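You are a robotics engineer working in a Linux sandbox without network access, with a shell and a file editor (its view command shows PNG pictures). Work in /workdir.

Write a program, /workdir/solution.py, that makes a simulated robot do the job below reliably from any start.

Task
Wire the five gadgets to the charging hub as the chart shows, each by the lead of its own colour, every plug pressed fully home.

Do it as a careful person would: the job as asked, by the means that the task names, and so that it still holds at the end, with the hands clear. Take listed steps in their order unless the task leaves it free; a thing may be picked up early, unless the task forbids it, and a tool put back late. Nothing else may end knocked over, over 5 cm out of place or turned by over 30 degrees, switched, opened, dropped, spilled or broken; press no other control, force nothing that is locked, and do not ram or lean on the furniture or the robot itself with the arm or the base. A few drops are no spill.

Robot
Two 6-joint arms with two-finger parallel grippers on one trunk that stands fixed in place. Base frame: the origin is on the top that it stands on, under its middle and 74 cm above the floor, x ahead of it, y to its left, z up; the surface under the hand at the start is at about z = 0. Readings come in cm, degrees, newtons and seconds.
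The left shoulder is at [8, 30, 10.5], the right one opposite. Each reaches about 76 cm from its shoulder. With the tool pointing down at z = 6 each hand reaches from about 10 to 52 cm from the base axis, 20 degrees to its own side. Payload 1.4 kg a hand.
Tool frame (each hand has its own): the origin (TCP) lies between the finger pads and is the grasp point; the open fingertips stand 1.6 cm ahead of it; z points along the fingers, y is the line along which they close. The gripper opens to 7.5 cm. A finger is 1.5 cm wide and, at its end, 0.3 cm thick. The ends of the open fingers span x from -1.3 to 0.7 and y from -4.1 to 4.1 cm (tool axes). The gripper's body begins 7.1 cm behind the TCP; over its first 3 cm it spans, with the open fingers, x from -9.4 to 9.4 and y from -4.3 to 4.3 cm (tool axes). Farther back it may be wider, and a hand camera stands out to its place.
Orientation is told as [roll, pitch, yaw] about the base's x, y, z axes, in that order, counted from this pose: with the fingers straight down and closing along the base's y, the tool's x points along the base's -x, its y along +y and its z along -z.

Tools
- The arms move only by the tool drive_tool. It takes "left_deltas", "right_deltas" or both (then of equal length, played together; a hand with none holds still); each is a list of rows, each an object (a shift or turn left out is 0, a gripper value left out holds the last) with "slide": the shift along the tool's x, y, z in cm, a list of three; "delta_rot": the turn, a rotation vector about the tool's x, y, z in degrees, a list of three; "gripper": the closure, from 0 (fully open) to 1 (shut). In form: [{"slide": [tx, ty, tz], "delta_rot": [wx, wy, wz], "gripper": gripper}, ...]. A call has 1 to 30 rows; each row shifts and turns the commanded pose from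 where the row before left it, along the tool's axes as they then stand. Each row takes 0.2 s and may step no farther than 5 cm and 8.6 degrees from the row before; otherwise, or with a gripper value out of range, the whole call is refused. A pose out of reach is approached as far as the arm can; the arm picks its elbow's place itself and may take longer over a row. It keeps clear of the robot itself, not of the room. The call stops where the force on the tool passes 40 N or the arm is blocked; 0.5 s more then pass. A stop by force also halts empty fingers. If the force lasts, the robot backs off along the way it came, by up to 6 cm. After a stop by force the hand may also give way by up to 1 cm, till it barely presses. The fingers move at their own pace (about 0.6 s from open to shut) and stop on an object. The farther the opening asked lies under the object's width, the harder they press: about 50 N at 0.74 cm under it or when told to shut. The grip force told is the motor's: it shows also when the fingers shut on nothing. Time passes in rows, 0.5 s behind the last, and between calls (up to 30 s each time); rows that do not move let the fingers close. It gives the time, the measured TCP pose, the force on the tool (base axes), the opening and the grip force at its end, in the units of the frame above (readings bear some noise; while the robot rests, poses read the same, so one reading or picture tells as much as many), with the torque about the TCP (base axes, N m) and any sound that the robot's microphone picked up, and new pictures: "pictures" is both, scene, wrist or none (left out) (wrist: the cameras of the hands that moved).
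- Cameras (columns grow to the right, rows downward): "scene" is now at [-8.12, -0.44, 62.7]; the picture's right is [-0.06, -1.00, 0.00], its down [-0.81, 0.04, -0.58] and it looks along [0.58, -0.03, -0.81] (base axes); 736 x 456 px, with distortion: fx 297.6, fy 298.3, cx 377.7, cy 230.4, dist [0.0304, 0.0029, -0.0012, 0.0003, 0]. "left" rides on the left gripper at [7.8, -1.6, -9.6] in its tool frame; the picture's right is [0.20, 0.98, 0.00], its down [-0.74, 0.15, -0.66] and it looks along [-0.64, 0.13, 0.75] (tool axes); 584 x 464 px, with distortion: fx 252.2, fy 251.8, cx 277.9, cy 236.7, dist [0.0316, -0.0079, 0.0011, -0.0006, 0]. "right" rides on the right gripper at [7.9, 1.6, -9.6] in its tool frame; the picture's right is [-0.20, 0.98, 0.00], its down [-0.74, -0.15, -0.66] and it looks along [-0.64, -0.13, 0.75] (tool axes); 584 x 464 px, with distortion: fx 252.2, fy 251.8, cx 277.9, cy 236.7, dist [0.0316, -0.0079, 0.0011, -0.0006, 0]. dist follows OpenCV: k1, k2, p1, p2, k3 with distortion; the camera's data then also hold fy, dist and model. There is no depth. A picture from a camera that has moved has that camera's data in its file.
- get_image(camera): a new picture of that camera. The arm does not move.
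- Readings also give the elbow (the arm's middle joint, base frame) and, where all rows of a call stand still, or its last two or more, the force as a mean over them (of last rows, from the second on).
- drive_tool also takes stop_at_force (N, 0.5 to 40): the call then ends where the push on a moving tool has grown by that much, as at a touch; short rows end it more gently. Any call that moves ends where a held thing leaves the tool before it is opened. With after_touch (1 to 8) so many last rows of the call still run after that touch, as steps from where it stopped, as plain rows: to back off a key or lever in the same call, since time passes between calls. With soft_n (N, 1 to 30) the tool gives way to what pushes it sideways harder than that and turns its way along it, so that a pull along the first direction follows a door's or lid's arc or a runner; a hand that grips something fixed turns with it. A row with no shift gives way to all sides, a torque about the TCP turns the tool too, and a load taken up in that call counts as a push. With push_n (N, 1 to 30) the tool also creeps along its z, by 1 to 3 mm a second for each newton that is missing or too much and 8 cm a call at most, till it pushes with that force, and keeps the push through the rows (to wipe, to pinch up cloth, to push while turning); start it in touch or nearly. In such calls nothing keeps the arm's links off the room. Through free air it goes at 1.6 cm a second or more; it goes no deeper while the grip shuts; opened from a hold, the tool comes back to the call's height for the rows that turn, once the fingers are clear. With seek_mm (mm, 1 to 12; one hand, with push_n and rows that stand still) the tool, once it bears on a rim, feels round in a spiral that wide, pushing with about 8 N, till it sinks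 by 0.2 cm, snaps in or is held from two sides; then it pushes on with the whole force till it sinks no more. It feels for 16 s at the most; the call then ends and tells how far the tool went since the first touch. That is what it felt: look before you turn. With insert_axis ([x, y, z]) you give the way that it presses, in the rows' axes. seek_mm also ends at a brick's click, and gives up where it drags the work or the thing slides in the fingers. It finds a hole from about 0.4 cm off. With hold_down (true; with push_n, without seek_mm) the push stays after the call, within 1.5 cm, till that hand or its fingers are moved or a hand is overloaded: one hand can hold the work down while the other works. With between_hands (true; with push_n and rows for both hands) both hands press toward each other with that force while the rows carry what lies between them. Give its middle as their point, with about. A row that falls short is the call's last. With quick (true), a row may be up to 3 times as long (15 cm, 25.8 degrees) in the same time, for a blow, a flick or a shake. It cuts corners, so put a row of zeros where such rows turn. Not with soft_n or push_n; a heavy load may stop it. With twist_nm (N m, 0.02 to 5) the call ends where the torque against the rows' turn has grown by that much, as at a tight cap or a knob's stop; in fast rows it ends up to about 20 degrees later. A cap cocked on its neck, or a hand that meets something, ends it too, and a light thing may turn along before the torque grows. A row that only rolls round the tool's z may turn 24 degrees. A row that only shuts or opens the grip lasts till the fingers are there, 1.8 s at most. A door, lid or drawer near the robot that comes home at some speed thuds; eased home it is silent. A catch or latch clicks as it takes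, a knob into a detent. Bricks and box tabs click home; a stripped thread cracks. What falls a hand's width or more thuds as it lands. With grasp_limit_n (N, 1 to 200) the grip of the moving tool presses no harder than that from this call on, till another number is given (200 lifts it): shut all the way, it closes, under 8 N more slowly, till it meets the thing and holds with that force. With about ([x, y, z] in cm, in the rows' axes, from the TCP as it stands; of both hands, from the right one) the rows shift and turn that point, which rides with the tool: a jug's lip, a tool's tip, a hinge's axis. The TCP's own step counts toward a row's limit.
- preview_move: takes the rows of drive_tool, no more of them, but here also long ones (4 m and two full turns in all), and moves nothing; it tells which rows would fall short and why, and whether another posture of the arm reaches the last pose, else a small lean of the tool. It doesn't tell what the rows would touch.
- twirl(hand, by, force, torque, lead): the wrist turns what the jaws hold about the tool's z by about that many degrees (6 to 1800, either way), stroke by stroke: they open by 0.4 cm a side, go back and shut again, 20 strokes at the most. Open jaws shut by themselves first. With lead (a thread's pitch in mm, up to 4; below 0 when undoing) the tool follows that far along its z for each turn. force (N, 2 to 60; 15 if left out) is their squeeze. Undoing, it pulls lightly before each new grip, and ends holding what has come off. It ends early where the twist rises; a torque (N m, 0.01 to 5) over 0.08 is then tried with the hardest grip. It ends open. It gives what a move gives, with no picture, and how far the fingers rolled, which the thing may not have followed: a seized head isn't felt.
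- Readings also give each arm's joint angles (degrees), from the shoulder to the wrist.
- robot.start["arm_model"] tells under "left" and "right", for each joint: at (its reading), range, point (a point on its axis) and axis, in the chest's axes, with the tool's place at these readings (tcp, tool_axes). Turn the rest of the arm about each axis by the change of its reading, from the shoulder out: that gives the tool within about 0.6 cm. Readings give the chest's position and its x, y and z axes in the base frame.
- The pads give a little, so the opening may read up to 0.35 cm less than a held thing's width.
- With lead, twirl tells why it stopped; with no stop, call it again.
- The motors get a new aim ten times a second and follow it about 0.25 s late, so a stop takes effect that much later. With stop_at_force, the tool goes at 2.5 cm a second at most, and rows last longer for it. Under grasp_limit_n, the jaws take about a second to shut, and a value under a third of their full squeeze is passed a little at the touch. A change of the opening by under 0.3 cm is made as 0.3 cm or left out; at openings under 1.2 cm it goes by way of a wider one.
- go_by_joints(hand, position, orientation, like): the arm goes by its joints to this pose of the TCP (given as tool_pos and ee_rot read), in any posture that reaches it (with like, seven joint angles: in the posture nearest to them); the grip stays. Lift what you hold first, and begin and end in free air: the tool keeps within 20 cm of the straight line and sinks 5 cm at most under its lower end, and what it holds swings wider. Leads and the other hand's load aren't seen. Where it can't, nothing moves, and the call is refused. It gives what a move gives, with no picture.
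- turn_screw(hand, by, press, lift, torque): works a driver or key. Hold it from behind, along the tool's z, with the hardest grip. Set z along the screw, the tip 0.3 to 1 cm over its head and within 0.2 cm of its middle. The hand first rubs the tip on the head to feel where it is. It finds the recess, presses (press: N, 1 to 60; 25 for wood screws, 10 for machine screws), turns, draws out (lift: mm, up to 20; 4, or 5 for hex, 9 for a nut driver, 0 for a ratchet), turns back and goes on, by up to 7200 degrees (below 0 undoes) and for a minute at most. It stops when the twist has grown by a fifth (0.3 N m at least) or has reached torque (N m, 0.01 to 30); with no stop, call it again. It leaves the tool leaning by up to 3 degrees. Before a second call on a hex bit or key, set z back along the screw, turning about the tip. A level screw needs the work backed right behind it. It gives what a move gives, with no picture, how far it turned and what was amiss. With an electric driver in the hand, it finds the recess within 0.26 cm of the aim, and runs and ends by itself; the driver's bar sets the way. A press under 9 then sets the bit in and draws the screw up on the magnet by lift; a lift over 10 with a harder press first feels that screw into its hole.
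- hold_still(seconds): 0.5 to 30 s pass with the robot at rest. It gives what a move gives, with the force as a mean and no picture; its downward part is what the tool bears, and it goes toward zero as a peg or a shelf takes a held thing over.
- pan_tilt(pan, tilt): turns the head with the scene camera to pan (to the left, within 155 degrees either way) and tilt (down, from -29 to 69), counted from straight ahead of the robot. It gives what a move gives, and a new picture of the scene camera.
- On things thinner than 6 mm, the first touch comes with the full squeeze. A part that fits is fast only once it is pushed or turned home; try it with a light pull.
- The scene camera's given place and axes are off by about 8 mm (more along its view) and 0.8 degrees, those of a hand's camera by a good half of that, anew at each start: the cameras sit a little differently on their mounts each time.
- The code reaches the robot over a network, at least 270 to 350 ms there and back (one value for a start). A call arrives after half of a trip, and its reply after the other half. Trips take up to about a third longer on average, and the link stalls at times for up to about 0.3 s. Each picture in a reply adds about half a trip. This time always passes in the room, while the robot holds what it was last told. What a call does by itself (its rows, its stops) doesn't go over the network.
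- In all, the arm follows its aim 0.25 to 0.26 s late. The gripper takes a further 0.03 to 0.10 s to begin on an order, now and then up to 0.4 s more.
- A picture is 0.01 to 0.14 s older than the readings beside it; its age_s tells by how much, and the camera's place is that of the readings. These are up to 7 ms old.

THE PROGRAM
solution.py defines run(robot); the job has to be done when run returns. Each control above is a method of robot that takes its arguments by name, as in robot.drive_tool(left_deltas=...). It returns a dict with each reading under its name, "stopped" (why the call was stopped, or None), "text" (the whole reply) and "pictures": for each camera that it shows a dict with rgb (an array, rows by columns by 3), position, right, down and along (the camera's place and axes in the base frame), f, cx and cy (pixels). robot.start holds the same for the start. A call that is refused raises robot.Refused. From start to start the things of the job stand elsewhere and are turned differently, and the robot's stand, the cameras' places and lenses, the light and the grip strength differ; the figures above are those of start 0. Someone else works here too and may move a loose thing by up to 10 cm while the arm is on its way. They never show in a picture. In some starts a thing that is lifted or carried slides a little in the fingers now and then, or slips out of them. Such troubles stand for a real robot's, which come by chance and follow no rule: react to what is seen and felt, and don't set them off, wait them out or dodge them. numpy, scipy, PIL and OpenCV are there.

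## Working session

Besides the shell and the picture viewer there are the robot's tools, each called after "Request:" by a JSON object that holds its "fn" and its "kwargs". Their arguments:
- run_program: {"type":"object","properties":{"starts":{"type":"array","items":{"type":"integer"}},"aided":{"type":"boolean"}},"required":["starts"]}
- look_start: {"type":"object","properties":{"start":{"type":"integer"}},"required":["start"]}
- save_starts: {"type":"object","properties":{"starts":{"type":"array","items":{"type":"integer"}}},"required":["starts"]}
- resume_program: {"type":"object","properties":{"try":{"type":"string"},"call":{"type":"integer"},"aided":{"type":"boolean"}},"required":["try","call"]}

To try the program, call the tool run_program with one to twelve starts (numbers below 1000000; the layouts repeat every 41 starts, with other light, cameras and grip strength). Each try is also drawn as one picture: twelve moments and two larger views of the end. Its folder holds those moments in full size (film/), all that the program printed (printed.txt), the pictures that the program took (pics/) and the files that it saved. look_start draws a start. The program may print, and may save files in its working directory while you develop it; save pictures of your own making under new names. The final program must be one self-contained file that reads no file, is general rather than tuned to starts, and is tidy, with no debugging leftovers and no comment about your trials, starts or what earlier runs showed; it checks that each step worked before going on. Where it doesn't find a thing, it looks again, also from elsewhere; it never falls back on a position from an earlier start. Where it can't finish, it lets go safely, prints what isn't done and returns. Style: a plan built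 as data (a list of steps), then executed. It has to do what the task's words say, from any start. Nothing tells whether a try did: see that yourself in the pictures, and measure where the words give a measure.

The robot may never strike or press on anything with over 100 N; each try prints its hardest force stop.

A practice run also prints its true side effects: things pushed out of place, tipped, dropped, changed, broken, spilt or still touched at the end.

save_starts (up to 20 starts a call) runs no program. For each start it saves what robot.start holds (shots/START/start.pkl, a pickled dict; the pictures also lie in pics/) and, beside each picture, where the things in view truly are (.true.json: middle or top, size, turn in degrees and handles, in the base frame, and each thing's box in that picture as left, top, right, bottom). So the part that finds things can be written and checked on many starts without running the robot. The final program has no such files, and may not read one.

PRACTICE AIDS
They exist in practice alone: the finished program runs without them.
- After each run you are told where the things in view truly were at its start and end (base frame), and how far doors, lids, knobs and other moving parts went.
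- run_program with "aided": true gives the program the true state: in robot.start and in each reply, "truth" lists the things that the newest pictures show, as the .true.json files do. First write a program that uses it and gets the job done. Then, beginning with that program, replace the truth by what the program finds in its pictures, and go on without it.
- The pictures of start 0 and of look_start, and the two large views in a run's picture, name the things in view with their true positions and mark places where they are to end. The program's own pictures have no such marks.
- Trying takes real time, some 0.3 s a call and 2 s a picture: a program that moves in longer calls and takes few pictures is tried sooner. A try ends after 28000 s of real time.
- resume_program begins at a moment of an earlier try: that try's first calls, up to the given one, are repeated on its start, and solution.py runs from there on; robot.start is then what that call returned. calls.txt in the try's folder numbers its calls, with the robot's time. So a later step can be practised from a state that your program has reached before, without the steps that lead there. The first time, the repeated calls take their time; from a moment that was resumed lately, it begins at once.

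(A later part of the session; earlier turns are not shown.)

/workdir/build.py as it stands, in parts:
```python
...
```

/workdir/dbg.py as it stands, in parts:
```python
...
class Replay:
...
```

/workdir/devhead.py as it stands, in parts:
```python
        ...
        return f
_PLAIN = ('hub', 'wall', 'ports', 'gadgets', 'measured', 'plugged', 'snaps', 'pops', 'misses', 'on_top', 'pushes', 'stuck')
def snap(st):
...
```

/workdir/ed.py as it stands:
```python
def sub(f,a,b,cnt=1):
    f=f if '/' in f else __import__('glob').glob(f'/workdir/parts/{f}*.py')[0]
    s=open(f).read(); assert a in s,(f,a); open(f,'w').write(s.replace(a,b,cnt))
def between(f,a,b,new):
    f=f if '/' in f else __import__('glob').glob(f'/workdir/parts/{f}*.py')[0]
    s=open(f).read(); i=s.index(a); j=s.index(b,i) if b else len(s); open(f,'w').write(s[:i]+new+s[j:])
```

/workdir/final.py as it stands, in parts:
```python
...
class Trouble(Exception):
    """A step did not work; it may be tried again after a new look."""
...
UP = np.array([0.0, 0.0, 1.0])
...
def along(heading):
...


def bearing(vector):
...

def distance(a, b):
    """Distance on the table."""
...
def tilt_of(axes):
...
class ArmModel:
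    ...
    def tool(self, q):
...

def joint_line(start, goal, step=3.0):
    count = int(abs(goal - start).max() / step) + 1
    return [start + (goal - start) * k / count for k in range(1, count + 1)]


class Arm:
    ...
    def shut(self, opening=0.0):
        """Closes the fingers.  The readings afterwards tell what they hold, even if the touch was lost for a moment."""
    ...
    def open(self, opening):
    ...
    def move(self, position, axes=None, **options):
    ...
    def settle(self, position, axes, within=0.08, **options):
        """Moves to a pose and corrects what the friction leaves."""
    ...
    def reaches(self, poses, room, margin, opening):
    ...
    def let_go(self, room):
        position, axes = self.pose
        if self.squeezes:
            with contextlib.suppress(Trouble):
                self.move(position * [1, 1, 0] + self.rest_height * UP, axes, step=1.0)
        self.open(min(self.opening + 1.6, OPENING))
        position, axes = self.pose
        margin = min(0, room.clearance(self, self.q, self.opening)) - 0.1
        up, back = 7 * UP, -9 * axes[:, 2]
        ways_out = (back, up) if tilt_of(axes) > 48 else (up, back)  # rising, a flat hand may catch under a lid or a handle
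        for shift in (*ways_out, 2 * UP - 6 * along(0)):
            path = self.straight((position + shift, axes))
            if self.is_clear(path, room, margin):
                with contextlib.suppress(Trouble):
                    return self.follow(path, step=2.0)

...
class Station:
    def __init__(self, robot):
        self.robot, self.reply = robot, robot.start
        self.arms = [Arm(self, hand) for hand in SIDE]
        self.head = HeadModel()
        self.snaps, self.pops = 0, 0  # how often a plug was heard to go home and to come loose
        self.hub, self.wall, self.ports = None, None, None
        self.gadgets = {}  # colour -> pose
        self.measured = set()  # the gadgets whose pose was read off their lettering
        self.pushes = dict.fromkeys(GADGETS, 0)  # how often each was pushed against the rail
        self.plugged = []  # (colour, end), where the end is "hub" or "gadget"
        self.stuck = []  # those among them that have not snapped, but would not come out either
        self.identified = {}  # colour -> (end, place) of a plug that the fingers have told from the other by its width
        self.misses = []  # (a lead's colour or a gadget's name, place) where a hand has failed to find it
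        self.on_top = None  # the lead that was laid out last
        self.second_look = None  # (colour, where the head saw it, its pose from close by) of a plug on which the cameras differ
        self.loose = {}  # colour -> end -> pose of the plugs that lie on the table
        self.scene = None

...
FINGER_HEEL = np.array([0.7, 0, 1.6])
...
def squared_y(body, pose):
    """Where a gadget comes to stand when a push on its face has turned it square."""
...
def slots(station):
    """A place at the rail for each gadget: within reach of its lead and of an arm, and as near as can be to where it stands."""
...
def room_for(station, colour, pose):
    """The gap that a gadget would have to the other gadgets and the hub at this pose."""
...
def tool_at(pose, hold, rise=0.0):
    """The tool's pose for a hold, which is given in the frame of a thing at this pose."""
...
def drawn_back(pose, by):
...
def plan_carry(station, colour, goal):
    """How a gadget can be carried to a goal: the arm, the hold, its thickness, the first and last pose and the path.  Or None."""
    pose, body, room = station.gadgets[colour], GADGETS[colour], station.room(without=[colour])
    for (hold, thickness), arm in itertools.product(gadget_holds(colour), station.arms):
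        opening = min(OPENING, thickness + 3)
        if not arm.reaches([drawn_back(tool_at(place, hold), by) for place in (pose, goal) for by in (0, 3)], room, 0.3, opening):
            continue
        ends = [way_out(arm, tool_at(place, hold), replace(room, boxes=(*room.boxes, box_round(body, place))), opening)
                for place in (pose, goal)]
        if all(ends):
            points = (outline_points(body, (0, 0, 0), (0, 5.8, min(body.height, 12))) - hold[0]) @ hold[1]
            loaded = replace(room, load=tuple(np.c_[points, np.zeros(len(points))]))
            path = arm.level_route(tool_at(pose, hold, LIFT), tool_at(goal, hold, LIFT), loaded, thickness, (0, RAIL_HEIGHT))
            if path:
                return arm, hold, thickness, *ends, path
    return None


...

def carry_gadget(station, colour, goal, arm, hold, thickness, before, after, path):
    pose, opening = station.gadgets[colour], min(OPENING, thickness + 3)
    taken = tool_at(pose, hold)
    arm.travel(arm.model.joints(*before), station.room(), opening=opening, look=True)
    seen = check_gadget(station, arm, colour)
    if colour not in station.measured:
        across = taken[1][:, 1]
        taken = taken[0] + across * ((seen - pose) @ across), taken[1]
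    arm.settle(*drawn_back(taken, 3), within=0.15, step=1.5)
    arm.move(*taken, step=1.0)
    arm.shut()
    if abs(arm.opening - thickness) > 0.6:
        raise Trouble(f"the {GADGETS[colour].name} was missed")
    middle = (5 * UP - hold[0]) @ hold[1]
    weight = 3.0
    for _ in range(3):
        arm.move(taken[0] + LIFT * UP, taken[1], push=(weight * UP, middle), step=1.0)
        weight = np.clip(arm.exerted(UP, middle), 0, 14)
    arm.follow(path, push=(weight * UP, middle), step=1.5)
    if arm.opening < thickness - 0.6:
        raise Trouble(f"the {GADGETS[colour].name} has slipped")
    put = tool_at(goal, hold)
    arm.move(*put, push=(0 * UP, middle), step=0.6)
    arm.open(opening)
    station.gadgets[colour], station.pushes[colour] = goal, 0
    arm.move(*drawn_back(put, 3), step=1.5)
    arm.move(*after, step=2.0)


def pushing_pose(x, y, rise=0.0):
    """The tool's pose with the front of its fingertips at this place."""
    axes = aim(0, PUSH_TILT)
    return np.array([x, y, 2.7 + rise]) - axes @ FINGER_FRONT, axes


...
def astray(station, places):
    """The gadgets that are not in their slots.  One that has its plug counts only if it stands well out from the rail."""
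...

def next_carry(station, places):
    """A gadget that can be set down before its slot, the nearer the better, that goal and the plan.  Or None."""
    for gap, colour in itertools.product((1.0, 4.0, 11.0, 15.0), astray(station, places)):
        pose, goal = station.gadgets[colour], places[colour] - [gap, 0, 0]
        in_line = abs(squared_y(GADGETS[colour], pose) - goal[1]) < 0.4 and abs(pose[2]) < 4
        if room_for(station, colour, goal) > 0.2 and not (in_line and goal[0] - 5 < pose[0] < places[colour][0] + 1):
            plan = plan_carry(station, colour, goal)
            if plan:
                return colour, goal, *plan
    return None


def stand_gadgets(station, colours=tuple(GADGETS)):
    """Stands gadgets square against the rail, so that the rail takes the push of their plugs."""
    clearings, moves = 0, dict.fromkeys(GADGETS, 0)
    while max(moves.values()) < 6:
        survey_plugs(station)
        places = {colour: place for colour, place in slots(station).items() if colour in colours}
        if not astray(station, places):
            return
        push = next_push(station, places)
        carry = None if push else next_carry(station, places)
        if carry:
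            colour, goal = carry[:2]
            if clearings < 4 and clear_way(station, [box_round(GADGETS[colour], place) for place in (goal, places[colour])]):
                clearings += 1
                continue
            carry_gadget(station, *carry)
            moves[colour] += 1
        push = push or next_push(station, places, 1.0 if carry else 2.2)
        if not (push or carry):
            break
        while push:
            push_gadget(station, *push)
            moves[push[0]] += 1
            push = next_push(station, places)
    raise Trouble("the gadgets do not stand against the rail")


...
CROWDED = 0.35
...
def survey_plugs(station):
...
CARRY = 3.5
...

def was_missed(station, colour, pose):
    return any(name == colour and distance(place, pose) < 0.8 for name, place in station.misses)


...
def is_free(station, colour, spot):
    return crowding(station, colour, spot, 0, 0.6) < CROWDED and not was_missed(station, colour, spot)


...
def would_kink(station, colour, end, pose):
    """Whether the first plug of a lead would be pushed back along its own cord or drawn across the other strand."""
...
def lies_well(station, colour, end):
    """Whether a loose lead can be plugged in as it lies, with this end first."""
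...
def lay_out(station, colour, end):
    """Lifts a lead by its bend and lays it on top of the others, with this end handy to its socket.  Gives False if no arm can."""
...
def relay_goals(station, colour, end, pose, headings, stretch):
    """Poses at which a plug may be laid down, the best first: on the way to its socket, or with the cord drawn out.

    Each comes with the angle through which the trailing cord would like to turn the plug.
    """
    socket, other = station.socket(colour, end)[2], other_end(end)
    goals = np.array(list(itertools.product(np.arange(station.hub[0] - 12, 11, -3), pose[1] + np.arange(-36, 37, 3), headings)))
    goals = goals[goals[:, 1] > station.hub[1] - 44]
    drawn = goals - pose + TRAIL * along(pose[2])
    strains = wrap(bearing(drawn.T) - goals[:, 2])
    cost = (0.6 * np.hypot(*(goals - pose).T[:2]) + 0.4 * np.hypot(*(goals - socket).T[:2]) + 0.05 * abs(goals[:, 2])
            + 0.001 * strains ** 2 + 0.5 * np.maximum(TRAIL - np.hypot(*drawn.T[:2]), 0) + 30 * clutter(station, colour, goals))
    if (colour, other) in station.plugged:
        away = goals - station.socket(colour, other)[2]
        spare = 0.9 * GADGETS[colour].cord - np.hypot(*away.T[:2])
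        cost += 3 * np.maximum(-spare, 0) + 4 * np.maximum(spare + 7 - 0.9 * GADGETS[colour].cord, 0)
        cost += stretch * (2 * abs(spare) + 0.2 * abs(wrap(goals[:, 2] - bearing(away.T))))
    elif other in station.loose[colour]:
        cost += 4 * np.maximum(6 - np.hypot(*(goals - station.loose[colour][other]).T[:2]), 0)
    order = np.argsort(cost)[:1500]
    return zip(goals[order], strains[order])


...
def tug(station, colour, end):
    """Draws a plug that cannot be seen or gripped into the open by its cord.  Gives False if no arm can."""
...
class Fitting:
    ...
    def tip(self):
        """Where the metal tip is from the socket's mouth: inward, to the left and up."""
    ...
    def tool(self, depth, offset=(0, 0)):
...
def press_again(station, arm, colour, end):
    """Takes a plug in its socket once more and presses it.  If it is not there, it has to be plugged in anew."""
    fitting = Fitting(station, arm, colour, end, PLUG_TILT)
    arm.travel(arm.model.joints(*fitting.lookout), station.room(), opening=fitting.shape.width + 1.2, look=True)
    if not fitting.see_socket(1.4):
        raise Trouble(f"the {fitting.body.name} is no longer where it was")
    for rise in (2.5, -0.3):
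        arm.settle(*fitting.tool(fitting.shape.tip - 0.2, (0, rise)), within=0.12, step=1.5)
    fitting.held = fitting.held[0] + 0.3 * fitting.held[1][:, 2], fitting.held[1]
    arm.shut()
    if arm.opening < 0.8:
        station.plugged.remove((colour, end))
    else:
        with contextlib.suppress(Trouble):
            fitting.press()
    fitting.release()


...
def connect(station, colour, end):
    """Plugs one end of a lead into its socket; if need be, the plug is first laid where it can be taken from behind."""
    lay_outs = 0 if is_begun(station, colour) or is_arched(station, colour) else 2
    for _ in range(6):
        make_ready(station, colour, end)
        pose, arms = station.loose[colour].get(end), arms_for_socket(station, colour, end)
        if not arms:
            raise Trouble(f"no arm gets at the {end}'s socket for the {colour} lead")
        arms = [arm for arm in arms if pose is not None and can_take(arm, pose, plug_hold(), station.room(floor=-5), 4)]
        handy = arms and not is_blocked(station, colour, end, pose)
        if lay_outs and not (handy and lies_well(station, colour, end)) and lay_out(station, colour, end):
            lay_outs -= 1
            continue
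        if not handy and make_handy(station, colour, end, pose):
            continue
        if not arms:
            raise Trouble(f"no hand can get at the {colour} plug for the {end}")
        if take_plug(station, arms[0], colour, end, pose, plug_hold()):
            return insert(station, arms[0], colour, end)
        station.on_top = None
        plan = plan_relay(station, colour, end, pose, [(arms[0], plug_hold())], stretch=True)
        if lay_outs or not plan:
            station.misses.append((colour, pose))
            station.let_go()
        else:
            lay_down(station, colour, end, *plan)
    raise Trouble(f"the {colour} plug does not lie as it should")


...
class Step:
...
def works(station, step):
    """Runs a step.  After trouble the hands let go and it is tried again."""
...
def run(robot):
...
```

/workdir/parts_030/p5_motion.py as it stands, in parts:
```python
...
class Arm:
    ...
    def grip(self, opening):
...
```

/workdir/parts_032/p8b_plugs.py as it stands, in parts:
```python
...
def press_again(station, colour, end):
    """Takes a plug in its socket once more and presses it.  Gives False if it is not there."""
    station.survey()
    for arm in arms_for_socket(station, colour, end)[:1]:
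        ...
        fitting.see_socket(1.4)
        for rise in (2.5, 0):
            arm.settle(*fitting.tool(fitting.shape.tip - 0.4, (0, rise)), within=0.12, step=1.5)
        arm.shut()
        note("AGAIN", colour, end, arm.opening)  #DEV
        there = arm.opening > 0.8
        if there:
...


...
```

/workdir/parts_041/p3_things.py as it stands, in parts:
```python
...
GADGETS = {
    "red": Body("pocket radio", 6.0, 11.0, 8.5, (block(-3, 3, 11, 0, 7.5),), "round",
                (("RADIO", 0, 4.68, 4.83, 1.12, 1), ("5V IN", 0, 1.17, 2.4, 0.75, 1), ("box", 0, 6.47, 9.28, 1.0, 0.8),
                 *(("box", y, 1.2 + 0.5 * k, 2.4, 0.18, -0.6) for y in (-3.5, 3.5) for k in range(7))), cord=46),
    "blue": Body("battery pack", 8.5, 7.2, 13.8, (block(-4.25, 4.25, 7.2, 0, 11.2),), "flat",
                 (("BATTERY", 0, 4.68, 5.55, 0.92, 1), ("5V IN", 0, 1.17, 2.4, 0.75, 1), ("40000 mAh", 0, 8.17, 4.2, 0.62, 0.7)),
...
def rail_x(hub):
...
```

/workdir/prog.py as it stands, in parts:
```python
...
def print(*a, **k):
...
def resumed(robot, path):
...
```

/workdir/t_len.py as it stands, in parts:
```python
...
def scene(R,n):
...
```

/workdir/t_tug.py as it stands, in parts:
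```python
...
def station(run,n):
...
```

```bash
cd /workdir && python3 - <<'E'
from ed import *
sub('p5','''def joint_line(start''','''def backed_off(pose, by):
    """The tool's pose so far back from a grip.  A flat hand goes level: rising, it would catch under a lid."""
    position, axes = pose
    return position - by * (along(bearing(axes[:, 2])) if tilt_of(axes) > 60 else axes[:, 2]), axes


def joint_line(start''')
sub('p5','''        up, back = 7 * UP, -9 * axes[:, 2]
        ways_out = (back, up) if tilt_of(axes) > 48 else (up, back)  # rising, a flat hand may catch under a lid or a handle
        for shift in (*ways_out, 2 * UP - 6 * along(0)):
''','''        up, back = [7 * UP], [backed_off(self.pose, 7)[0] - position, -9 * axes[:, 2]]
        for shift in (back + up if tilt_of(axes) > 48 else up + back) + [2 * UP - 6 * along(0)]:
''')
sub('p7','''        if not arm.reaches([drawn_back(tool_at(place, hold), by) for place in (pose, goal) for by in (0, 3)], room, 0.3, opening):
            continue
''','''        taken, put = tool_at(pose, hold), tool_at(goal, hold)
        if not arm.reaches([drawn_back(taken, 3), taken, put, backed_off(put, 3.5)], room, 0.3, opening):
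            continue
''')
sub('p7','''def carry_gadget(station''','''def put_down(arm, put, after, opening):
    """Sets a gadget down, backs off and feels whether the hand is empty.  A lid may jam between the open fingers."""
    for _ in range(3):
        arm.move(*put, push=(0 * UP, FINGER_HEEL), step=0.6)
        arm.open(opening)
        arm.move(put[0] - 0.4 * UP, put[1], push=(0 * UP, FINGER_HEEL), step=0.6)
        arm.move(*backed_off(put, 3.5), step=0.8)
        arm.move(*after, step=2.0)
        arm.shut(opening - 1)
        if not arm.squeezes:
            return
    raise Trouble(f"a gadget sticks in the {arm.hand} hand")


def carry_gadget(station''')
between('p7','''    put = tool_at(goal, hold)
    arm.move(*put, push=(0 * UP, middle), step=0.6)''','''def pushing_pose''','''    station.gadgets[colour], station.pushes[colour] = goal, 0
    put_down(arm, tool_at(goal, hold), after, opening)


''')
between('p7','''def next_carry''','''def stand_gadgets''','''def next_carry(station, places):
    """A gadget that can be set down before its slot, the nearer the better, that goal and the plan.  Or None.

    One that is lifted over the rail hangs askew, so it rather comes down well away from the rail and from its neighbour.
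    """
    choices = [(colour, gap, aside) for gap, aside in ((3, 3), (3, 2), (2, 3)) for colour in astray(station, places)
               if station.gadgets[colour][0] > rail_x(station.hub)]
    choices += [(colour, gap, 0) for gap in (1, 4, 11, 15) for colour in astray(station, places)]
    for colour, gap, aside in choices:
        pose, goal = station.gadgets[colour], places[colour] + [-gap, aside * np.sign(places[colour][1] - station.hub[1]), 0]
        in_line = abs(squared_y(GADGETS[colour], pose) - goal[1]) < 0.4 and abs(pose[2]) < 4
        if room_for(station, colour, goal) > 0.2 and not (in_line and goal[0] - 5 < pose[0] < places[colour][0] + 1):
            plan = plan_carry(station, colour, goal)
            if plan:
                return colour, goal, *plan
    return None


''')
sub('p6','''        self.on_top = None''','''        self.on_edge = []  # (colour, place) where the twist in a lead has stood its plug on edge
        self.on_top = None''')
sub('p8a','''        cost += 4 * np.maximum(6 - np.hypot(*(goals - station.loose[colour][other]).T[:2]), 0)
''','''        cost += 4 * np.maximum(6 - np.hypot(*(goals - station.loose[colour][other]).T[:2]), 0)
    cost += sum(3 * np.maximum(15 - np.hypot(*(goals - place).T[:2]), 0) for name, place in station.on_edge if name == colour)
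''')
sub('p8b','''        station.on_top = None
        plan''','''        station.on_top = None
        station.on_edge.append((colour, pose))
        plan''')
sub('p8b','''        if lay_outs and not (handy and lies_well(station, colour, end)) and lay_out(station, colour, end):
            lay_outs -= 1
            continue
''','''        if lay_outs and not (handy and lies_well(station, colour, end)):
            if lay_out(station, colour, end) or handy and would_kink(station, colour, end, pose) and tug(station, colour, end):
                lay_outs -= 1
                continue
''')
sub('p8b','''        arm.settle(*fitting.tool(fitting.shape.tip - 0.2, (0, rise)), within=0.12, step=1.5)
''','''        arm.settle(*fitting.tool(fitting.shape.tip - 0.4, (0, rise)), within=0.12, step=1.5)
    if fitting.tip[2] > 0.5:
        raise Trouble("something holds the hand up")
''')
E
sed -i "s/'on_top', 'pushes'/'on_top', 'on_edge', 'pushes'/" devhead.py; python3 build.py; sed -n 66,84p parts/p3_things.py; cat t_len.py | head -30; for f in runs/0{30,32,41}*/log.txt; do grep -A1 "^STATE" $f | grep -B1 "^TAKE" | grep -E "^STATE.*(True|False) [0-9.]+ True " | sed "s#^#${f:5:12} #"; done
```

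```text
           tuple(PORT_OFFSETS.values()))
HUB_TOP = Face((0, 0, HUB.height), (1, 0, 0), HUB.width,
               (("USB CHARGING HUB  60 W", 0, 2.4, 13.7, 0.8, 0.8),
                *((str(n), y, -1.7, 1.0 if n == 1 else 1.5, 2.8, 1) for n, y in PORT_OFFSETS.items())))
GADGETS = {
    "red": Body("pocket radio", 6.0, 11.0, 8.5, (block(-3, 3, 11, 0, 7.5),), "round",
                (("RADIO", 0, 4.68, 4.83, 1.12, 1), ("5V IN", 0, 1.17, 2.4, 0.75, 1), ("box", 0, 6.47, 9.28, 1.0, 0.8),
                 *(("box", y, 1.2 + 0.5 * k, 2.4, 0.18, -0.6) for y in (-3.5, 3.5) for k in range(7))), cord=46),
    "blue": Body("battery pack", 8.5, 7.2, 13.8, (block(-4.25, 4.25, 7.2, 0, 11.2),), "flat",
                 (("BATTERY", 0, 4.68, 5.55, 0.92, 1), ("5V IN", 0, 1.17, 2.4, 0.75, 1), ("40000 mAh", 0, 8.17, 4.2, 0.62, 0.7)),
                 cord=32),
    "white": Body("wifi router", 6.5, 8.0, 14.5, (block(-3.25, 3.25, 8, 0, 9.7),), "flat",
                  (("ROUTER", 0, 4.67, 6.08, 1.08, -1), ("5V IN", 0, 1.17, 2.4, 0.75, -0.7), ("WIFI", 0, 6.67, 2.62, 0.92, -0.7),
                   *(("dot", y, 8.02, 0.43, 0.43, -0.8) for y in (1.53, 0.42, -0.71, -1.83))), cord=32),
    "yellow": Body("emergency lantern", 8.2, 8.2, 15.0, (block(-4.1, 4.1, 8.2, 0, 5.8), drum(3.9, 13.2, 14.4)), "round",
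                   (("LANTERN", 0, 4.66, 6.25, 0.92, -1), ("5V IN", 0, 1.17, 2.4, 0.75, -0.7)), cord=48),
    "green": Body("mosquito trap", 8.8, 8.8, 13.5, (block(-4.4, 4.4, 8.8, 0, 5.8), drum(3.9, 11.7, 12.9)), "flat",
                  (("TRAP", 0, 4.67, 4.35, 1.15, 1), ("5V IN", 0, 1.17, 2.4, 0.75, 1)), cord=52)}

from dbg import *
import sys,prog
prog.note=lambda *a:None
def scene(R,n):
    "station with the head view of the survey at or after call n"
    k=next(i for i,c in R.pics() if c=='scene' and i>=n); st,_,view,_=R.look(k)
    robot=[drum(5,0,12),*(s for a in st.arms for s in a.solids(a.q,a.opening))]
    st.scene=view,covered(view,robot,1),colour_shares(view,st.hub-[15,0,0],25)
    st.loose={c:free_plugs(st,c,st.scene) for c in GADGETS}
    return st
if __name__=='__main__':
  for r in sorted(glob.glob('runs/022_*')):
    R=Replay(r[5:]); st=scene(R,R.snaps[1]+1); s=r[9:]
    for c in GADGETS:
        L=st.loose[c]; s+=f' | {c[0]}'
        for e,p in L.items():
            t=lead_from(st,c,e); o=L.get(other_end(e))
            if o is not None:
                d=np.hypot(*(t[:,:2]-(o-3.2*along(o[2]))[:2]).T); k=d[8:].argmin()+8 if len(d)>8 else 0
                s+=f' {k}/{len(t)}({d[k]:.1f})'
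            else: s+=f' -/{len(t)}'
    print(s)
030_start185 STATE green [ 27.67 -26.23  78.6 ] True 0.16 True True [ 32.58 -27.02 101.81]
030_start192 STATE white [29.4  49.13 90.69] True 0.11 True True [ 35.63  48.42 100.21]
030_start194 STATE blue [30.27 25.17 77.  ] True 0.15 True True [35.38 24.16 85.63]
030_start194 STATE blue [27.22 25.78 90.5 ] True 0.12 True True [35.38 24.17 84.53]
030_start194 STATE white [18.03  4.7  68.44] True 0.16 True False [20.7   3.92 82.43]
030_start197 STATE yellow [ 16.64  10.54 147.3 ] True 0.08 True True [ 27.94   5.57 -28.74]
030_start200 STATE green [ 27.85 -23.31  96.47] True 0.65 True True None
030_start222 STATE red [ 38.05  22.73 -69.75] True 0.76 True False None
032_start224 STATE white [ 27.57  -2.38 138.11] True 0.1 True True [ 25.14  -9.82 140.41]
041_start289 STATE yellow [ 19.36 -12.84 102.99] True 0.62 True True [ 23.39 -10.82 107.7 ]
041_start289 STATE yellow [ 19.41 -12.84 100.36] True 0.68 True True [ 23.37 -10.78 107.32]
041_start289 STATE yellow [ 19.33 -12.84 103.09] True 0.67 True True [ 23.36 -10.84 108.27]
041_start289 STATE white [17.66  0.66 91.27] True 0.12 True True [22.07  0.65 91.29]
041_start289 STATE white [17.7   0.72 90.76] True 0.12 True True [22.02  0.68 94.97]
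041_start289 STATE white [17.65  0.72 93.35] True 0.13 True True [22.09  0.65 93.18]
041_start289 STATE white [17.84 -1.24 96.98] True 0.12 True True [22.05 -0.54 98.2 ]
041_start289 STATE yellow [ 20.87 -15.18  97.71] True 0.6 True True [ 24.12 -10.84 106.35]
041_start289 STATE yellow [ 20.84 -15.18  99.01] True 0.6 True True [ 24.09 -10.8  106.46]
041_start289 STATE white [17.79 -1.31 99.02] True 0.11 True True [22.01 -0.52 98.3 ]
041_start289 STATE white [17.83 -1.18 95.04] True 0.1 True True [22.04 -0.54 97.92]
041_start289 STATE white [17.86 -1.2  93.79] True 0.11 True True [22.05 -0.57 96.81]
041_start291 STATE yellow [25.69  1.49 60.03] True 0.11 True False [29.72 -1.41 40.  ]
041_start300 STATE white [ 25.3   51.44 115.62] True 0.14 True True [ 21.32  49.64 117.65]
041_start314 STATE white [38.15  9.11 85.91] True 0.09 True False [33.82  9.37 86.  ]
041_start322 STATE white [ 36.35 -32.4   41.16] True 0.15 True True [ 31.77 -27.25  57.88]
```

```bash
cd /workdir && cat > t_over.py <<'E'
from t_len import *
import time,subprocess
for r in ('041_start289','028_start167','032_start208','032_start211','030_start194','032_start235','030_start200','030_start222','032_start240','041_start292','041_start300','032_start237','041_start291','041_start294','041_start302','041_start313','030_start184','032_start217'):
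    ev=subprocess.run(['python3','lg.py',r],capture_output=True,text=True).stdout.split('\n')
    R=Replay(r)
    for l in ev:
        if ' CARRY ' in l and ('green' in l or 'yellow' in l or 'blue' in l and r[:3]=='041'):
            n=int(l.split()[0]); st=scene(R,n); c=l.split()[2]
            st.gadgets[c]=np.array(re.findall(r'\[(.*?)\]',l)[0].split(),float)
            t=time.time(); p=next_carry(st,{c:slots(st)[c]})
            print(r,l[:110],'=>',p and (p[1].round(1),p[2].hand,p[3][1][:,2].round(2)),round(time.time()-t,1))
E
python3 t_over.py; ls runs/041_start314/state{8,10}*; grep -l "CARRY green \[ 5[6-9]\|CARRY green \[ 6" runs/*/log.txt
```

```text
041_start289 106 CARRY green [ 57.6 -27.43 4.98] [ 46. -27.85 0. ] right [ 0.78 0.45 -0.42] => (array([ 44. , -30.9,   0. ]), 'right', array([ 0.78,  0.45, -0.42])) 0.0
runs/041_start314/state107.pkl
runs/041_start314/state8.pkl
runs/041_start314/state82.pkl
runs/020_start84/log.txt
runs/021_start112/log.txt
runs/021_start118/log.txt
runs/025_start152/log.txt
runs/026_start166/log.txt
runs/028_start166/log.txt
runs/028_start167/log.txt
runs/028_start170/log.txt
runs/030_start194/log.txt
runs/030_start200/log.txt
runs/032_start208/log.txt
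runs/032_start211/log.txt
runs/032_start235/log.txt
runs/041_start289/log.txtTraceback (most recent call last):
  File "/workdir/t_over.py", line 8, in <module>
    n=int(l.split()[0]); st=scene(R,n); c=l.split()[2]
                            ~~~~~^^^^^
  File "/workdir/t_len.py", line 6, in scene
    k=next(i for i,c in R.pics() if c=='scene' and i>=n); st,_,view,_=R.look(k)
StopIteration
```

```bash
cd /workdir && sed -i "s/'028_start167',//" t_over.py && python3 t_over.py
```

```text
041_start289 106 CARRY green [ 57.6 -27.43 4.98] [ 46. -27.85 0. ] right [ 0.78 0.45 -0.42] => (array([ 44. , -30.9,   0. ]), 'right', array([ 0.78,  0.45, -0.42])) 0.0
032_start208 68 CARRY green [ 59.22 -31.57 -31.81] [ 46.19 -32.5 0. ] right [ 0.45 0.78 -0.42] => (array([ 44.2, -35.6,   0. ]), 'right', array([ 0.45,  0.78, -0.42])) 0.1
032_start211 115 CARRY green [ 59.5 -29.74 -32.83] [ 46.13 -28.07 0. ] right [ 0.64 0.64 -0.42] => (array([ 44.1, -31.1,   0. ]), 'right', array([ 0.64,  0.64, -0.42])) 0.0
032_start211 148 CARRY green [ 45.61 -27.96 -28.12] [ 46.13 -27. 0. ] right [ 0.78 0.45 -0.42] => (array([ 46.1, -26.5,   0. ]), 'right', array([ 0.88,  0.23, -0.42])) 0.0
032_start211 156 CARRY green [ 45.63 -27.94 -27.76] [ 46.13 -26.99 0. ] right [ 0.78 0.45 -0.42] => (array([ 46.1, -27. ,   0. ]), 'right', array([ 0.78,  0.45, -0.42])) 0.0
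030_start194 96 CARRY green [ 60.19 -31.53 66.54] [ 43.01 -34.36 0. ] right [ 0.78 -0.45 -0.42] => (array([ 44. , -37.4,   0. ]), 'right', array([ 0.78, -0.45, -0.42])) 0.1
030_start194 121 CARRY green [ 48.22 -33.17 -5.39] [ 46.01 -33.11 0. ] right [ 0.88 0.23 -0.42] => (array([ 46. , -33.1,   0. ]), 'right', array([ 0.88,  0.23, -0.42])) 0.0
032_start235 92 CARRY green [ 60.42 -31.52 -24.82] [ 46.13 -32.87 0. ] right [ 0.45 0.78 -0.42] => (array([ 46.1, -32.9,   0. ]), 'right', array([ 0.45,  0.78, -0.42])) 0.1
030_start200 105 CARRY green [ 58.68 -32.35 -29.47] [ 46.07 -32.27 0. ] right [ 0.45 0.78 -0.42] => (array([ 44.1, -35.3,   0. ]), 'right', array([ 0.45,  0.78, -0.42])) 0.0
030_start222 85 CARRY green [ 45.71 -45.07 -26.77] [ 46.16 -43.68 0. ] right [ 0.88 0.23 -0.42] => (array([ 46.2, -43.7,   0. ]), 'right', array([ 0.88,  0.23, -0.42])) 0.0
030_start222 108 CARRY green [ 45.97 -44.01 18.91] [ 46.16 -45.01 0. ] right [ 0.91 0. -0.42] => (array([ 46.2, -45. ,   0. ]), 'right', array([ 0.91,  0.  , -0.42])) 0.0
032_start240 79 CARRY green [ 43.5 -45.81 -18.45] [ 46.12 -44.84 0. ] right [ 0.91 0. -0.42] => (array([ 46.1, -44.8,   0. ]), 'right', array([ 0.91,  0.  , -0.42])) 0.0
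041_start292 82 CARRY green [ 43.73 3.32 -18.26] [46.16 4.29 0. ] left [ 0.91 0. -0.42] => (array([46.2,  4.3,  0. ]), 'left', array([ 0.91,  0.  , -0.42])) 0.0
041_start300 82 CARRY green [ 41.26 3.79 -23.02] [46.27 5. 0. ] left [ 0.91 0. -0.42] => (array([46.3,  5. ,  0. ]), 'left', array([ 0.91,  0.  , -0.42])) 0.0
032_start237 425 CARRY yellow [36.59 -3.83 3.13] [ 46.31 -21.36 0. ] right [ 0.91 0. -0.42] => (array([ 46.3, -21.4,   0. ]), 'right', array([ 0.91,  0.  , -0.42])) 0.0
032_start237 442 CARRY yellow [ 42.36 -21.34 25.06] [ 46.31 -22.55 0. ] right [ 0.91 0. -0.42] => (array([ 46.3, -22.6,   0. ]), 'right', array([ 0.91,  0.  , -0.42])) 0.0
032_start237 515 CARRY yellow [28.37 -0.99 33.47] [ 43.31 -21.63 0. ] right [ 0.91 0. -0.42] => (array([ 36.3, -21.5,   0. ]), 'right', array([ 0.91,  0.  , -0.42])) 0.0
032_start237 572 CARRY yellow [29.09 -0.01 33.25] [ 46.31 -21.54 0. ] right [ 0.88 0.23 -0.42] => (array([ 43.3, -21.7,   0. ]), 'right', array([ 0.91,  0.  , -0.42])) 0.0
032_start237 590 CARRY yellow [21.88 0.47 35.48] [ 43.31 -21.4 0. ] right [ 0.91 0. -0.42] => (array([ 43.3, -21.6,   0. ]), 'right', array([ 0.91,  0.  , -0.42])) 0.0
041_start291 68 CARRY blue [43.1 18.64 -6.22] [46.13 20.54 0. ] left [ 0.91 0. -0.42] => (array([46.1, 20.5,  0. ]), 'left', array([ 0.91,  0.  , -0.42])) 0.0
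041_start294 87 CARRY blue [37.3 9.96 -4.68] [46.08 20.56 0. ] left [ 0.91 0. -0.42] => (array([46.1, 20.6,  0. ]), 'left', array([ 0.91,  0.  , -0.42])) 0.0
041_start302 87 CARRY blue [38.17 12.8 -5.66] [46.19 20.58 0. ] left [ 0.91 0. -0.42] => (array([46.2, 20.6,  0. ]), 'left', array([ 0.91,  0.  , -0.42])) 0.0
041_start313 73 CARRY blue [41.75 28.94 29.5 ] [46.17 30.62 0. ] left [ 0.91 0. -0.42] => (array([46.2, 30.6,  0. ]), 'left', array([ 0.91,  0.  , -0.42])) 0.0
030_start184 85 CARRY green [ 45.77 -37.58 -16.96] [ 46.2 -35.92 0. ] right [ 0.91 0. -0.42] => (array([ 46.2, -35.9,   0. ]), 'right', array([ 0.91,  0.  , -0.42])) 0.0
```

```bash
cd /workdir && python3 - <<'E'
from ed import *
between('p7','''    choices = [(colour, gap, aside) for gap, aside in ((3, 3)''','''        in_line =''','''    choices = [(colour, (-3, 3 * np.sign(places[colour][1] - station.hub[1]), heading)) for heading in (0, -12, 12)
               for colour in astray(station, places) if station.gadgets[colour][0] > rail_x(station.hub)]
    choices += [(colour, (-gap, 0, 0)) for gap in (1, 4, 11, 15) for colour in astray(station, places)]
    for colour, offset in choices:
        pose, goal = station.gadgets[colour], places[colour] + offset
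''')
sub('p8a','''def was_missed(station, colour, pose):
    return any(name == colour and distance(place, pose) < 0.8 for name, place in station.misses)''','''def was_missed(station, colour, pose, times=1):
    return sum(name == colour and distance(place, pose) < 0.8 for name, place in station.misses) >= times''')
sub('p8a','''< CROWDED and not was_missed(station, colour, spot)''','''< CROWDED and not was_missed(station, colour, spot, 2)''')
E
python3 build.py; python3 t_over.py | grep "green \[ [56]"; python3 build.py dev; python3 -c "
for l in (2,3,6,30,36,27,29,4,15,17,35,39): print(l,[s for s in range(327,460) if s%41==l])"
```

```text
041_start289 106 CARRY green [ 57.6 -27.43 4.98] [ 46. -27.85 0. ] right [ 0.78 0.45 -0.42] => (array([ 44. , -30.9,   0. ]), 'right', array([ 0.78,  0.45, -0.42])) 0.0
032_start208 68 CARRY green [ 59.22 -31.57 -31.81] [ 46.19 -32.5 0. ] right [ 0.45 0.78 -0.42] => (array([ 44.2, -35.6,   0. ]), 'right', array([ 0.45,  0.78, -0.42])) 0.1
032_start211 115 CARRY green [ 59.5 -29.74 -32.83] [ 46.13 -28.07 0. ] right [ 0.64 0.64 -0.42] => (array([ 44.1, -31.1,   0. ]), 'right', array([ 0.64,  0.64, -0.42])) 0.1
030_start194 96 CARRY green [ 60.19 -31.53 66.54] [ 43.01 -34.36 0. ] right [ 0.78 -0.45 -0.42] => (array([ 44. , -37.4,   0. ]), 'right', array([ 0.78, -0.45, -0.42])) 0.1
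032_start235 92 CARRY green [ 60.42 -31.52 -24.82] [ 46.13 -32.87 0. ] right [ 0.45 0.78 -0.42] => (array([ 44.1, -35.9, -12. ]), 'right', array([ 0.45,  0.78, -0.42])) 0.1
030_start200 105 CARRY green [ 58.68 -32.35 -29.47] [ 46.07 -32.27 0. ] right [ 0.45 0.78 -0.42] => (array([ 44.1, -35.3,   0. ]), 'right', array([ 0.45,  0.78, -0.42])) 0.0
2 [330, 371, 412, 453]
3 [331, 372, 413, 454]
6 [334, 375, 416, 457]
30 [358, 399, 440]
36 [364, 405, 446]
27 [355, 396, 437]
29 [357, 398, 439]
4 [332, 373, 414, 455]
15 [343, 384, 425]
17 [345, 386, 427]
35 [363, 404, 445]
39 [367, 408, 449]
```

```bash
cd /workdir && cat > x.py <<'E'
def run(robot):
    early = robot.start['t'] < 250
    station = resumed(robot, '/workdir/runs/041_start314/state%d.pkl' % (82 if early else 107))
    station.misses *= 2
    survey_plugs(station)
    for end in ("gadget", "hub")[not early:]:
        print(works(station, Step("x", connect, ("white", end))))
    survey_plugs(station)
E
python3 build.py x.py
```

```text
(no output)
```

Request:
{"fn": "resume_program", "kwargs": {"try": "runs/041_start314", "call": 107}}

```text
start 314: the program ran to its end; ended at 395 s after 42 calls; force stops 0; side effects: none; picture: runs/043_start314/film.png
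truly, at the start (base frame, cm): red lead middle [31.8, 32.4, 0.2]; red wide plug middle [32.7, 42.1, 0.5], turned 32.0 degrees; red small plug middle [36.5, 44.5, 0.6], turned 32.0 degrees; blue lead middle [30.2, 16.8, 0.2]; blue wide plug middle [30.9, 26.9, 0.5], turned -17.0 degrees; blue small plug middle [35.1, 25.5, 0.5], turned -17.0 degrees; white lead middle [35.8, -1.8, 0.2]; white wide plug middle [33.6, 8.1, 0.5], turned 0.0 degrees; white small plug middle [38.0, 8.0, 0.5], turned 0.0 degrees; yellow lead middle [24.3, -31.2, 0.4]; yellow wide plug middle [18.7, -18.3, 0.5], turned 15.0 degrees; yellow small plug middle [23.0, -17.2, 0.6], turned 14.0 degrees; green lead middle [28.1, -24.6, 0.3]; green wide plug middle [31.4, -10.1, 0.5], turned -21.0 degrees; green small plug middle [35.5, -11.6, 0.5], turned -21.0 degrees; pocket radio middle [44.1, 33.7, 4.3], turned -99.0 degrees
truly, at the end (base frame, cm): red lead middle [31.8, 32.4, 0.2]; red wide plug middle [32.7, 42.1, 0.5], turned 32.0 degrees; red small plug middle [36.5, 44.5, 0.6], turned 32.0 degrees; blue lead middle [30.2, 16.8, 0.2]; blue wide plug middle [30.9, 26.9, 0.5], turned -17.0 degrees; blue small plug middle [35.1, 25.5, 0.5], turned -17.0 degrees; white lead middle [36.5, -8.0, 2.3]; white wide plug middle [42.0, -2.7, 2.8], turned -90.0 degrees; white small plug middle [43.5, -11.4, 2.8], turned -89.0 degrees; yellow lead middle [24.3, -31.2, 0.4]; yellow wide plug middle [18.7, -18.3, 0.5], turned 15.0 degrees; yellow small plug middle [23.0, -17.2, 0.6], turned 14.0 degrees; green lead middle [28.0, -24.7, 0.3]; green wide plug middle [31.4, -10.1, 0.5], turned -20.0 degrees; green small plug middle [35.7, -11.8, 0.5], turned -23.0 degrees
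True
```

Request:
{"fn": "resume_program", "kwargs": {"try": "runs/041_start314", "call": 82}}

```text
start 314: the program ran to its end; ended at 446 s after 85 calls; force stops 0; side effects: none; picture: runs/044_start314/film.png
truly, at the start (base frame, cm): red lead middle [31.8, 32.4, 0.2]; red wide plug middle [32.7, 42.1, 0.5], turned 32.0 degrees; red small plug middle [36.5, 44.5, 0.6], turned 32.0 degrees; blue lead middle [30.2, 16.8, 0.2]; blue wide plug middle [30.9, 26.9, 0.5], turned -17.0 degrees; blue small plug middle [35.1, 25.5, 0.5], turned -17.0 degrees; white lead middle [35.8, -1.8, 0.2]; white wide plug middle [33.6, 8.1, 0.5], turned 0.0 degrees; white small plug middle [38.0, 8.0, 0.5], turned 0.0 degrees; yellow lead middle [24.3, -31.2, 0.4]; yellow wide plug middle [18.7, -18.3, 0.5], turned 15.0 degrees; yellow small plug middle [23.0, -17.2, 0.6], turned 14.0 degrees; green lead middle [28.1, -24.6, 0.3]; green wide plug middle [31.4, -10.1, 0.5], turned -21.0 degrees; green small plug middle [35.5, -11.6, 0.5], turned -21.0 degrees; pocket radio middle [44.1, 33.7, 4.3], turned -99.0 degrees
truly, at the end (base frame, cm): red lead middle [31.8, 32.4, 0.2]; red wide plug middle [32.7, 42.1, 0.5], turned 32.0 degrees; red small plug middle [36.5, 44.5, 0.6], turned 32.0 degrees; blue lead middle [30.2, 16.8, 0.2]; blue wide plug middle [30.9, 26.9, 0.5], turned -17.0 degrees; blue small plug middle [35.1, 25.5, 0.5], turned -17.0 degrees; white lead middle [40.1, -8.3, 1.2]; white wide plug middle [42.0, -2.7, 2.8], turned 90.0 degrees; white small plug middle [43.5, -11.4, 2.8], turned -89.0 degrees; yellow lead middle [24.3, -31.2, 0.4]; yellow wide plug middle [18.7, -18.3, 0.5], turned 15.0 degrees; yellow small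 plug middle [23.0, -17.2, 0.6], turned 14.0 degrees; green lead middle [28.0, -24.7, 0.3]; green wide plug middle [31.4, -10.1, 0.5], turned -21.0 degrees; green small plug middle [35.5, -11.6, 0.5], turned -21.0 degrees
True
True
```

```bash
cd /workdir; for r in 043 044; do python3 lg.py ${r}_start314 | cut -c1-130 | grep -v "spiral\|press \|eased\|face \|touch\|weight\|go_by\|pan_tilt\|close look\| held \["; echo; done
```

```text
108 STEP x
109 TAKE white hub [ 35.33 7.99 112.27] right
116 width 0.9 1.8
116 STRETCH [ 20.24 4.99 105. ]
125 TAKE white hub [ 20.72 2.61 140.84] right
132 width 1.73 1.8
142 #142 t=381.0 ## ['heard: snap']

83 STEP x
84 STATE white [38.14 9.1 86.03] True 0.1 True False [33.76 9.36 88.93]
84 LAY white gadget [ 34.52 -8.17 152.03] right 0 {'gadget': ([28.67, -3.55, -2.48]), 'hub': ([28.81, 0.83, 0.42])} 2.736862105777
86 cord [0. 0. 0.] -0.0 -0.2 1.0 1.0
91 #91 t=240.5 ## ['stopped in row 1 (right hand): the held thing left the tool; the commanded pose is now the measured one']
91 width 0.19 0.4
92 cord held 0.26 0.1
92 TROUBLE the fingers have not closed on the white cord alone
94 STEP x
98 STATE white [38.15 9.22 86.61] True 0.1 True False [33.46 8.29 76.55]
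98 LAY white gadget [ 34.13 -8.46 152.61] right 0 {'gadget': ([27.79, -5.69, 25.8 ]), 'hub': ([24.69, -2.04, 15.74])} 3.8474780255
100 cord [0. 0. 0.] -0.0 0.0 1.0 1.0
105 #105 t=276.6 ## ['stopped in row 1 (right hand): the held thing left the tool; the commanded pose is now the measured one']
105 width 0.16 0.4
106 cord held 0.16 53.9
115 STATE white [38.15 9. 80.25] True 0.1 True False [32.38 7.58 81.6 ]
115 TAKE white gadget [38.15 9. 80.25] right
123 width 1.31 1.4
134 #134 t=365.1 ## ['heard: snap']
137 STEP x
141 TAKE white hub [ 29.46 5.07 131.62] right
149 width 1.7 1.8
160 #160 t=432.1 ## ['heard: snap']
```

```bash
cd /workdir && python3 lg.py 044_start314 85 111 | cut -c1-150 | grep -v "gadget [a-z]* \[\|plugs "; n=$(python3 lg.py 041_start326 | grep "cord held 0.17" | cut -d' ' -f1); python3 lg.py 041_start326 $((n-9)) $((n+10)) | cut -c1-170 | grep -v "gadget [a-z]* \[\|plugs "; cat exp_grip.txt | head -40
```

```text
85 r 10 [ 32.76 -30.02 31.02] [ 0. 0.3 0.8 0.3 0. -0.3] [0.1 0.3 0. ] 1.79
86 #86 t=232.6 right
86 r 22 [34.7 -7.89 8.16] [ 0.1 0.1 1. -0.4 0.4 -0.7] [-0.8 -1.8 -0.2] 2.08
86 cord [0. 0. 0.] -0.0 -0.2 1.0 1.0
87 r 3 [34.6 -8.17 3.35] [-0.2 0.5 0.7 -0.4 -0. -0.4] [-0.5 0.2 1.1] 2.08
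88 r 1 [34.55 -8.14 3.3 ] [-0.1 0.6 0.1 0. -0. 0.2] [-0.1 -0.5 0.4] 2.08
89 r 4 [34.5 -8.2 1.43] [-0.1 1. 0.5 -0.5 -0. -0.1] [-1.2 1.3 4.7] 2.08
90 r 1 [34.41 -8.12 1.39] [-0.3 1.3 0.9 -1.1 -0. -0.2] [0.3 1.4 6.9] 2.08
90 down [-0.15 0.07 -0.21] [0.3 1.4 6.9]
91 #91 t=240.5 ## ['stopped in row 1 (right hand): the held thing left the tool; the commanded pose is now the measured one']
91 r 1 [34.46 -8.28 1.46] [-0.3 1.3 1. -1.4 -0.5 -0.3] [0.2 0.3 1.5] 0.19
91  raise the right arm stopped: stopped in row 1 (right hand): the held thing left the tool; the commanded pose is now the measured one
91 width 0.19 0.4
92 r 2 [34.45 -8.2 2.18] [-0.2 -0.9 -0.6 0.5 -0.1 -0.1] [ 0. 0.8 -0.8] 0.26
92 cord held 0.26 0.1
92  raise the fingers have not closed on the white cord alone
92 TROUBLE the fingers have not closed on the white cord alone
93 r 1 [34.46 -8.19 2.23] [-0.2 -0.8 -0.6 0.5 -0.1 -0.1] [-0.2 -0.7 -1.2] 1.86
94 r 4 [34.32 -8.37 9.12] [ 0. -0.5 -1. 0.5 0.1 0.1] [-0.4 -0.1 -1.1] 1.86
94 STEP x
95 r 21 [ 32.81 -29.94 29.67] [-0.2 -0.3 -1.1 0.3 0.1 0.3] [0.6 1. 0. ] 1.86
96 #96 t=251.1 go_by_joints
97 r 10 [ 26.87 -29.94 61.12] [-2.2 -0.1 -0.7 -0.3 -2.1 0.9] [-0.2 -1.9 1.6] 1.86
97 SNAP 97
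98 #98 t=255.4 pan_tilt scene
98 STATE white [38.15 9.22 86.61] True 0.1 True False [33.46 8.29 76.55]
98 LAY white gadget [ 34.13 -8.46 152.61] right 0 {'gadget': ([27.79, -5.69, 25.8 ]), 'hub': ([24.69, -2.04, 15.74])} 3.8474780255221934
99 r 10 [ 32.82 -30.12 30.94] [0.3 0.2 0.7 0.4 0.2 0. ] [ 0. -0.5 -0.3] 1.86
100 #100 t=268.4 right
100 r 22 [34.3 -8.69 8.19] [ 0.5 0.9 0.1 0. 0.3 -0.3] [ 1. -0.8 1.2] 1.86
100 cord [0. 0. 0.] -0.0 0.0 1.0 1.0
101 r 3 [34.03 -8.36 3.23] [ 0. 0.7 0.4 -0.4 -0.3 -0.5] [0.2 0.4 0.4] 1.86
102 r 1 [34.13 -8.51 3.19] [-0.2 -0.5 0.4 -0.4 -0.2 -0.4] [-0.3 1.3 1.4] 1.86
103 r 5 [34.27 -8.41 1.44] [-0.1 0.9 0.5 -0.4 0.1 -0.1] [-2.4 -0.5 2.5] 1.86
104 r 1 [34.26 -8.34 1.42] [-0.1 1.2 1. -1.1 -0.2 -0.1] [-0.3 0.7 5.7] 1.86
104 down [ 0.09 0.14 -0.18] [-0.3 0.7 5.7]
105 #105 t=276.6 ## ['stopped in row 1 (right hand): the held thing left the tool; the commanded pose is now the measured one']
105 r 1 [34.22 -8.68 1.46] [ 0. 1.3 0.9 -1.6 -0.7 -0.2] [1. 0.2 0.8] 0.16
105  raise the right arm stopped: stopped in row 1 (right hand): the held thing left the tool; the commanded pose is now the measured one
105 width 0.16 0.4
106 r 3 [34.31 -8.36 2.56] [ 0. -0.8 -0.6 0.4 -0.2 0. ] [ 0.7 0.4 -0.5] 0.16
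106 cord held 0.16 53.9
107 r 30 [29.72 -3.95 21.68] [ 0.4 0.7 -0.9 0.5 -0.1 0.7] [-0.4 -2.6 -1.2] 0.29
108 r 30 [ 10.56 -10.8 2.1 ] [ 0.8 -0.6 0.3 -0.1 0.1 0.8] [1.6 1.7 0.4] 0.29
109 r 1 [ 10.39 -10.87 1.7 ] [0.5 0.6 0.2 0.1 0.3 0.7] [ 0.6 -0.1 0.5] 0.29
110 r 1 [ 10.39 -10.87 1.7 ] [0.5 0.6 0.2 0.1 0.3 0.7] [ 0.5 -0.1 1.1] 1.98
111 r 4 [ 10.44 -10.9 7.99] [ 0.1 -0.5 -1.1 0.9 -0.1 0.2] [-0.1 0.3 -0.7] 1.98
236 #236 t=648.5 go_by_joints
237 r 10 [ 25.02 -29.91 62.21] [-2.6 -0.1 -0.3 -0.8 -2.1 1. ] [0.2 1.5 1.7] 2.97
237 SNAP 237
238 #238 t=652.7 pan_tilt scene
238 STATE blue [36.06 31.93 91.41] False 0.11 True False [31.51 31.59 95.46]
238 LAY blue gadget [ 33.54 14.58 133.41] left 0 {'gadget': ([21.17, 3.31, 71.61]), 'hub': ([16.78, 4.54, 75.66])} 8.255697069062755
239 l 10 [32.52 29.89 30.96] [0.7 0.2 0.8 0.5 0.7 0.2] [ 0. -0.5 0.5] 6.5
240 #240 t=664.0 left
240 l 10 [33.58 14.54 7.89] [-0.2 0.9 0.4 -0.3 0.5 0.5] [0.7 0.4 1.7] 2.04
240 cord [-0.27 -0.1 0.4 ] -0.0 0.0 1.0 0.25
241 l 3 [33.21 14.54 3.13] [-0.2 0.9 0.4 -0.5 -0.5 -0.1] [ 0.8 -0.4 1.1] 2.04
242 l 3 [33.23 14.5 1.48] [-0.2 1.1 0.7 -1. -0.6 0.1] [ 0.8 -1.1 7.1] 2.02
243 l 1 [33.25 14.64 1.45] [-0. 1.4 1.1 -1.7 -0.5 -0.1] [ 1.4 -0.5 8.2] 2.02
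243 down [ 0.01 0.12 -0.15] [ 1.4 -0.5 8.2]
244 l 1 [33.32 14.6 1.46] [ 0.1 1.6 0.9 -1.3 -0.3 -0.1] [0.7 0. 5.7] 0.17
244 width 0.17 0.4
245 l 3 [32.83 14.65 2.3 ] [-0.1 -0.6 -0.5 -0.1 0.2 0.1] [ 0.1 -0.4 -1.4] 0.17
245 cord held 0.17 53.2
246 l 30 [17.52 5.56 20.35] [-0.2 0.6 -1. 0.4 0.2 -0.2] [-0.6 1.8 -1.8] 0.31
247 l 21 [ 12.97 -11.97 2.03] [-0.4 0.8 -0.7 -0.5 -0. -0.3] [-1. 3.7 -0.5] 0.31
248 l 1 [ 12.99 -12.26 1.92] [-0.2 0.9 0.4 -0.4 -0.3 -0.2] [ 0.6 -0.3 0.4] 0.31
249 l 1 [ 12.98 -12.18 1.71] [-0.2 0.6 0.4 -0.5 -0.3 -0.2] [0.4 2.9 0.2] 2.02
250 l 4 [ 13.4 -12.08 8.08] [ 0. 0.9 -0.5 0.2 0.3 -0. ] [-1.2 5.5 -2.7] 2.02
251 l 14 [32.41 29.81 30.44] [ 0.2 -0.8 1.2 -0.9 -0.4 0.2] [ 0.6 -1. 2.1] 2.02
252 #252 t=693.8 go_by_joints
253 l 10 [26.41 29.67 60.85] [ 3. -0.4 0. -1. 2.6 -1.3] [ 0.2 1.4 -0.8] 2.02
253 SNAP 253
254 #254 t=698.0 pan_tilt scene
254 STATE blue [20.42 2.98 77.14] True 0.11 False False [14.34 4.69 85.1 ]
254 TAKE blue gadget [20.42 2.98 77.14] right
255 r 10 [ 32.43 -30.21 31.75] [ 0.2 0.5 0.7 0.2 -0.1 0.2] [-0.9 0.6 -1.2] 2.97
survey_plugs(station)
arm, hold, spot, path, bend = plan_lay_out(station, "green", "gadget")
extra = {}
plain = station.call
def call(name, **k):
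    if name == "drive_tool": k.update(extra); extra.clear()
    return plain(name, **k)
station.call = call
def rd(): return (arm.opening, station.reply[arm.hand + "_gripper_force"], bool(station.reply["stopped"]))
for rep in range(5):
    for ask, limit in ((0.18, 200), (0.04, 200), (0, 12), (0, 20), (0, 30)):
        out = []
        try:
            arm.travel(arm.model.joints(*tool_at(spot, hold, HOVER)), station.room(), opening=CORD_OPENING, look=True)
            seen, height = look_at_cord(station, arm, "green", spot)
            spot = seen
            arm.settle(*tool_at(seen, hold, 1.6), within=0.25, step=2.0)
            arm.move(*tool_at(seen, hold, -0.35), push=(0 * UP, FINGER_HEEL), step=0.7)
        except Trouble as e:
            out.append(str(e))
        extra["grasp_limit_n"] = limit
        for act in (lambda: arm.grip(ask), lambda: arm.move(*tool_at(seen, hold, 2.0), step=1.0), lambda: arm.move(*tool_at(seen, hold, 0.2), step=1.0), lambda: arm.grip(CORD_OPENING)):
            with contextlib.suppress(Trouble): act()
            out.append(rd())
        print(ask, limit, out)
```

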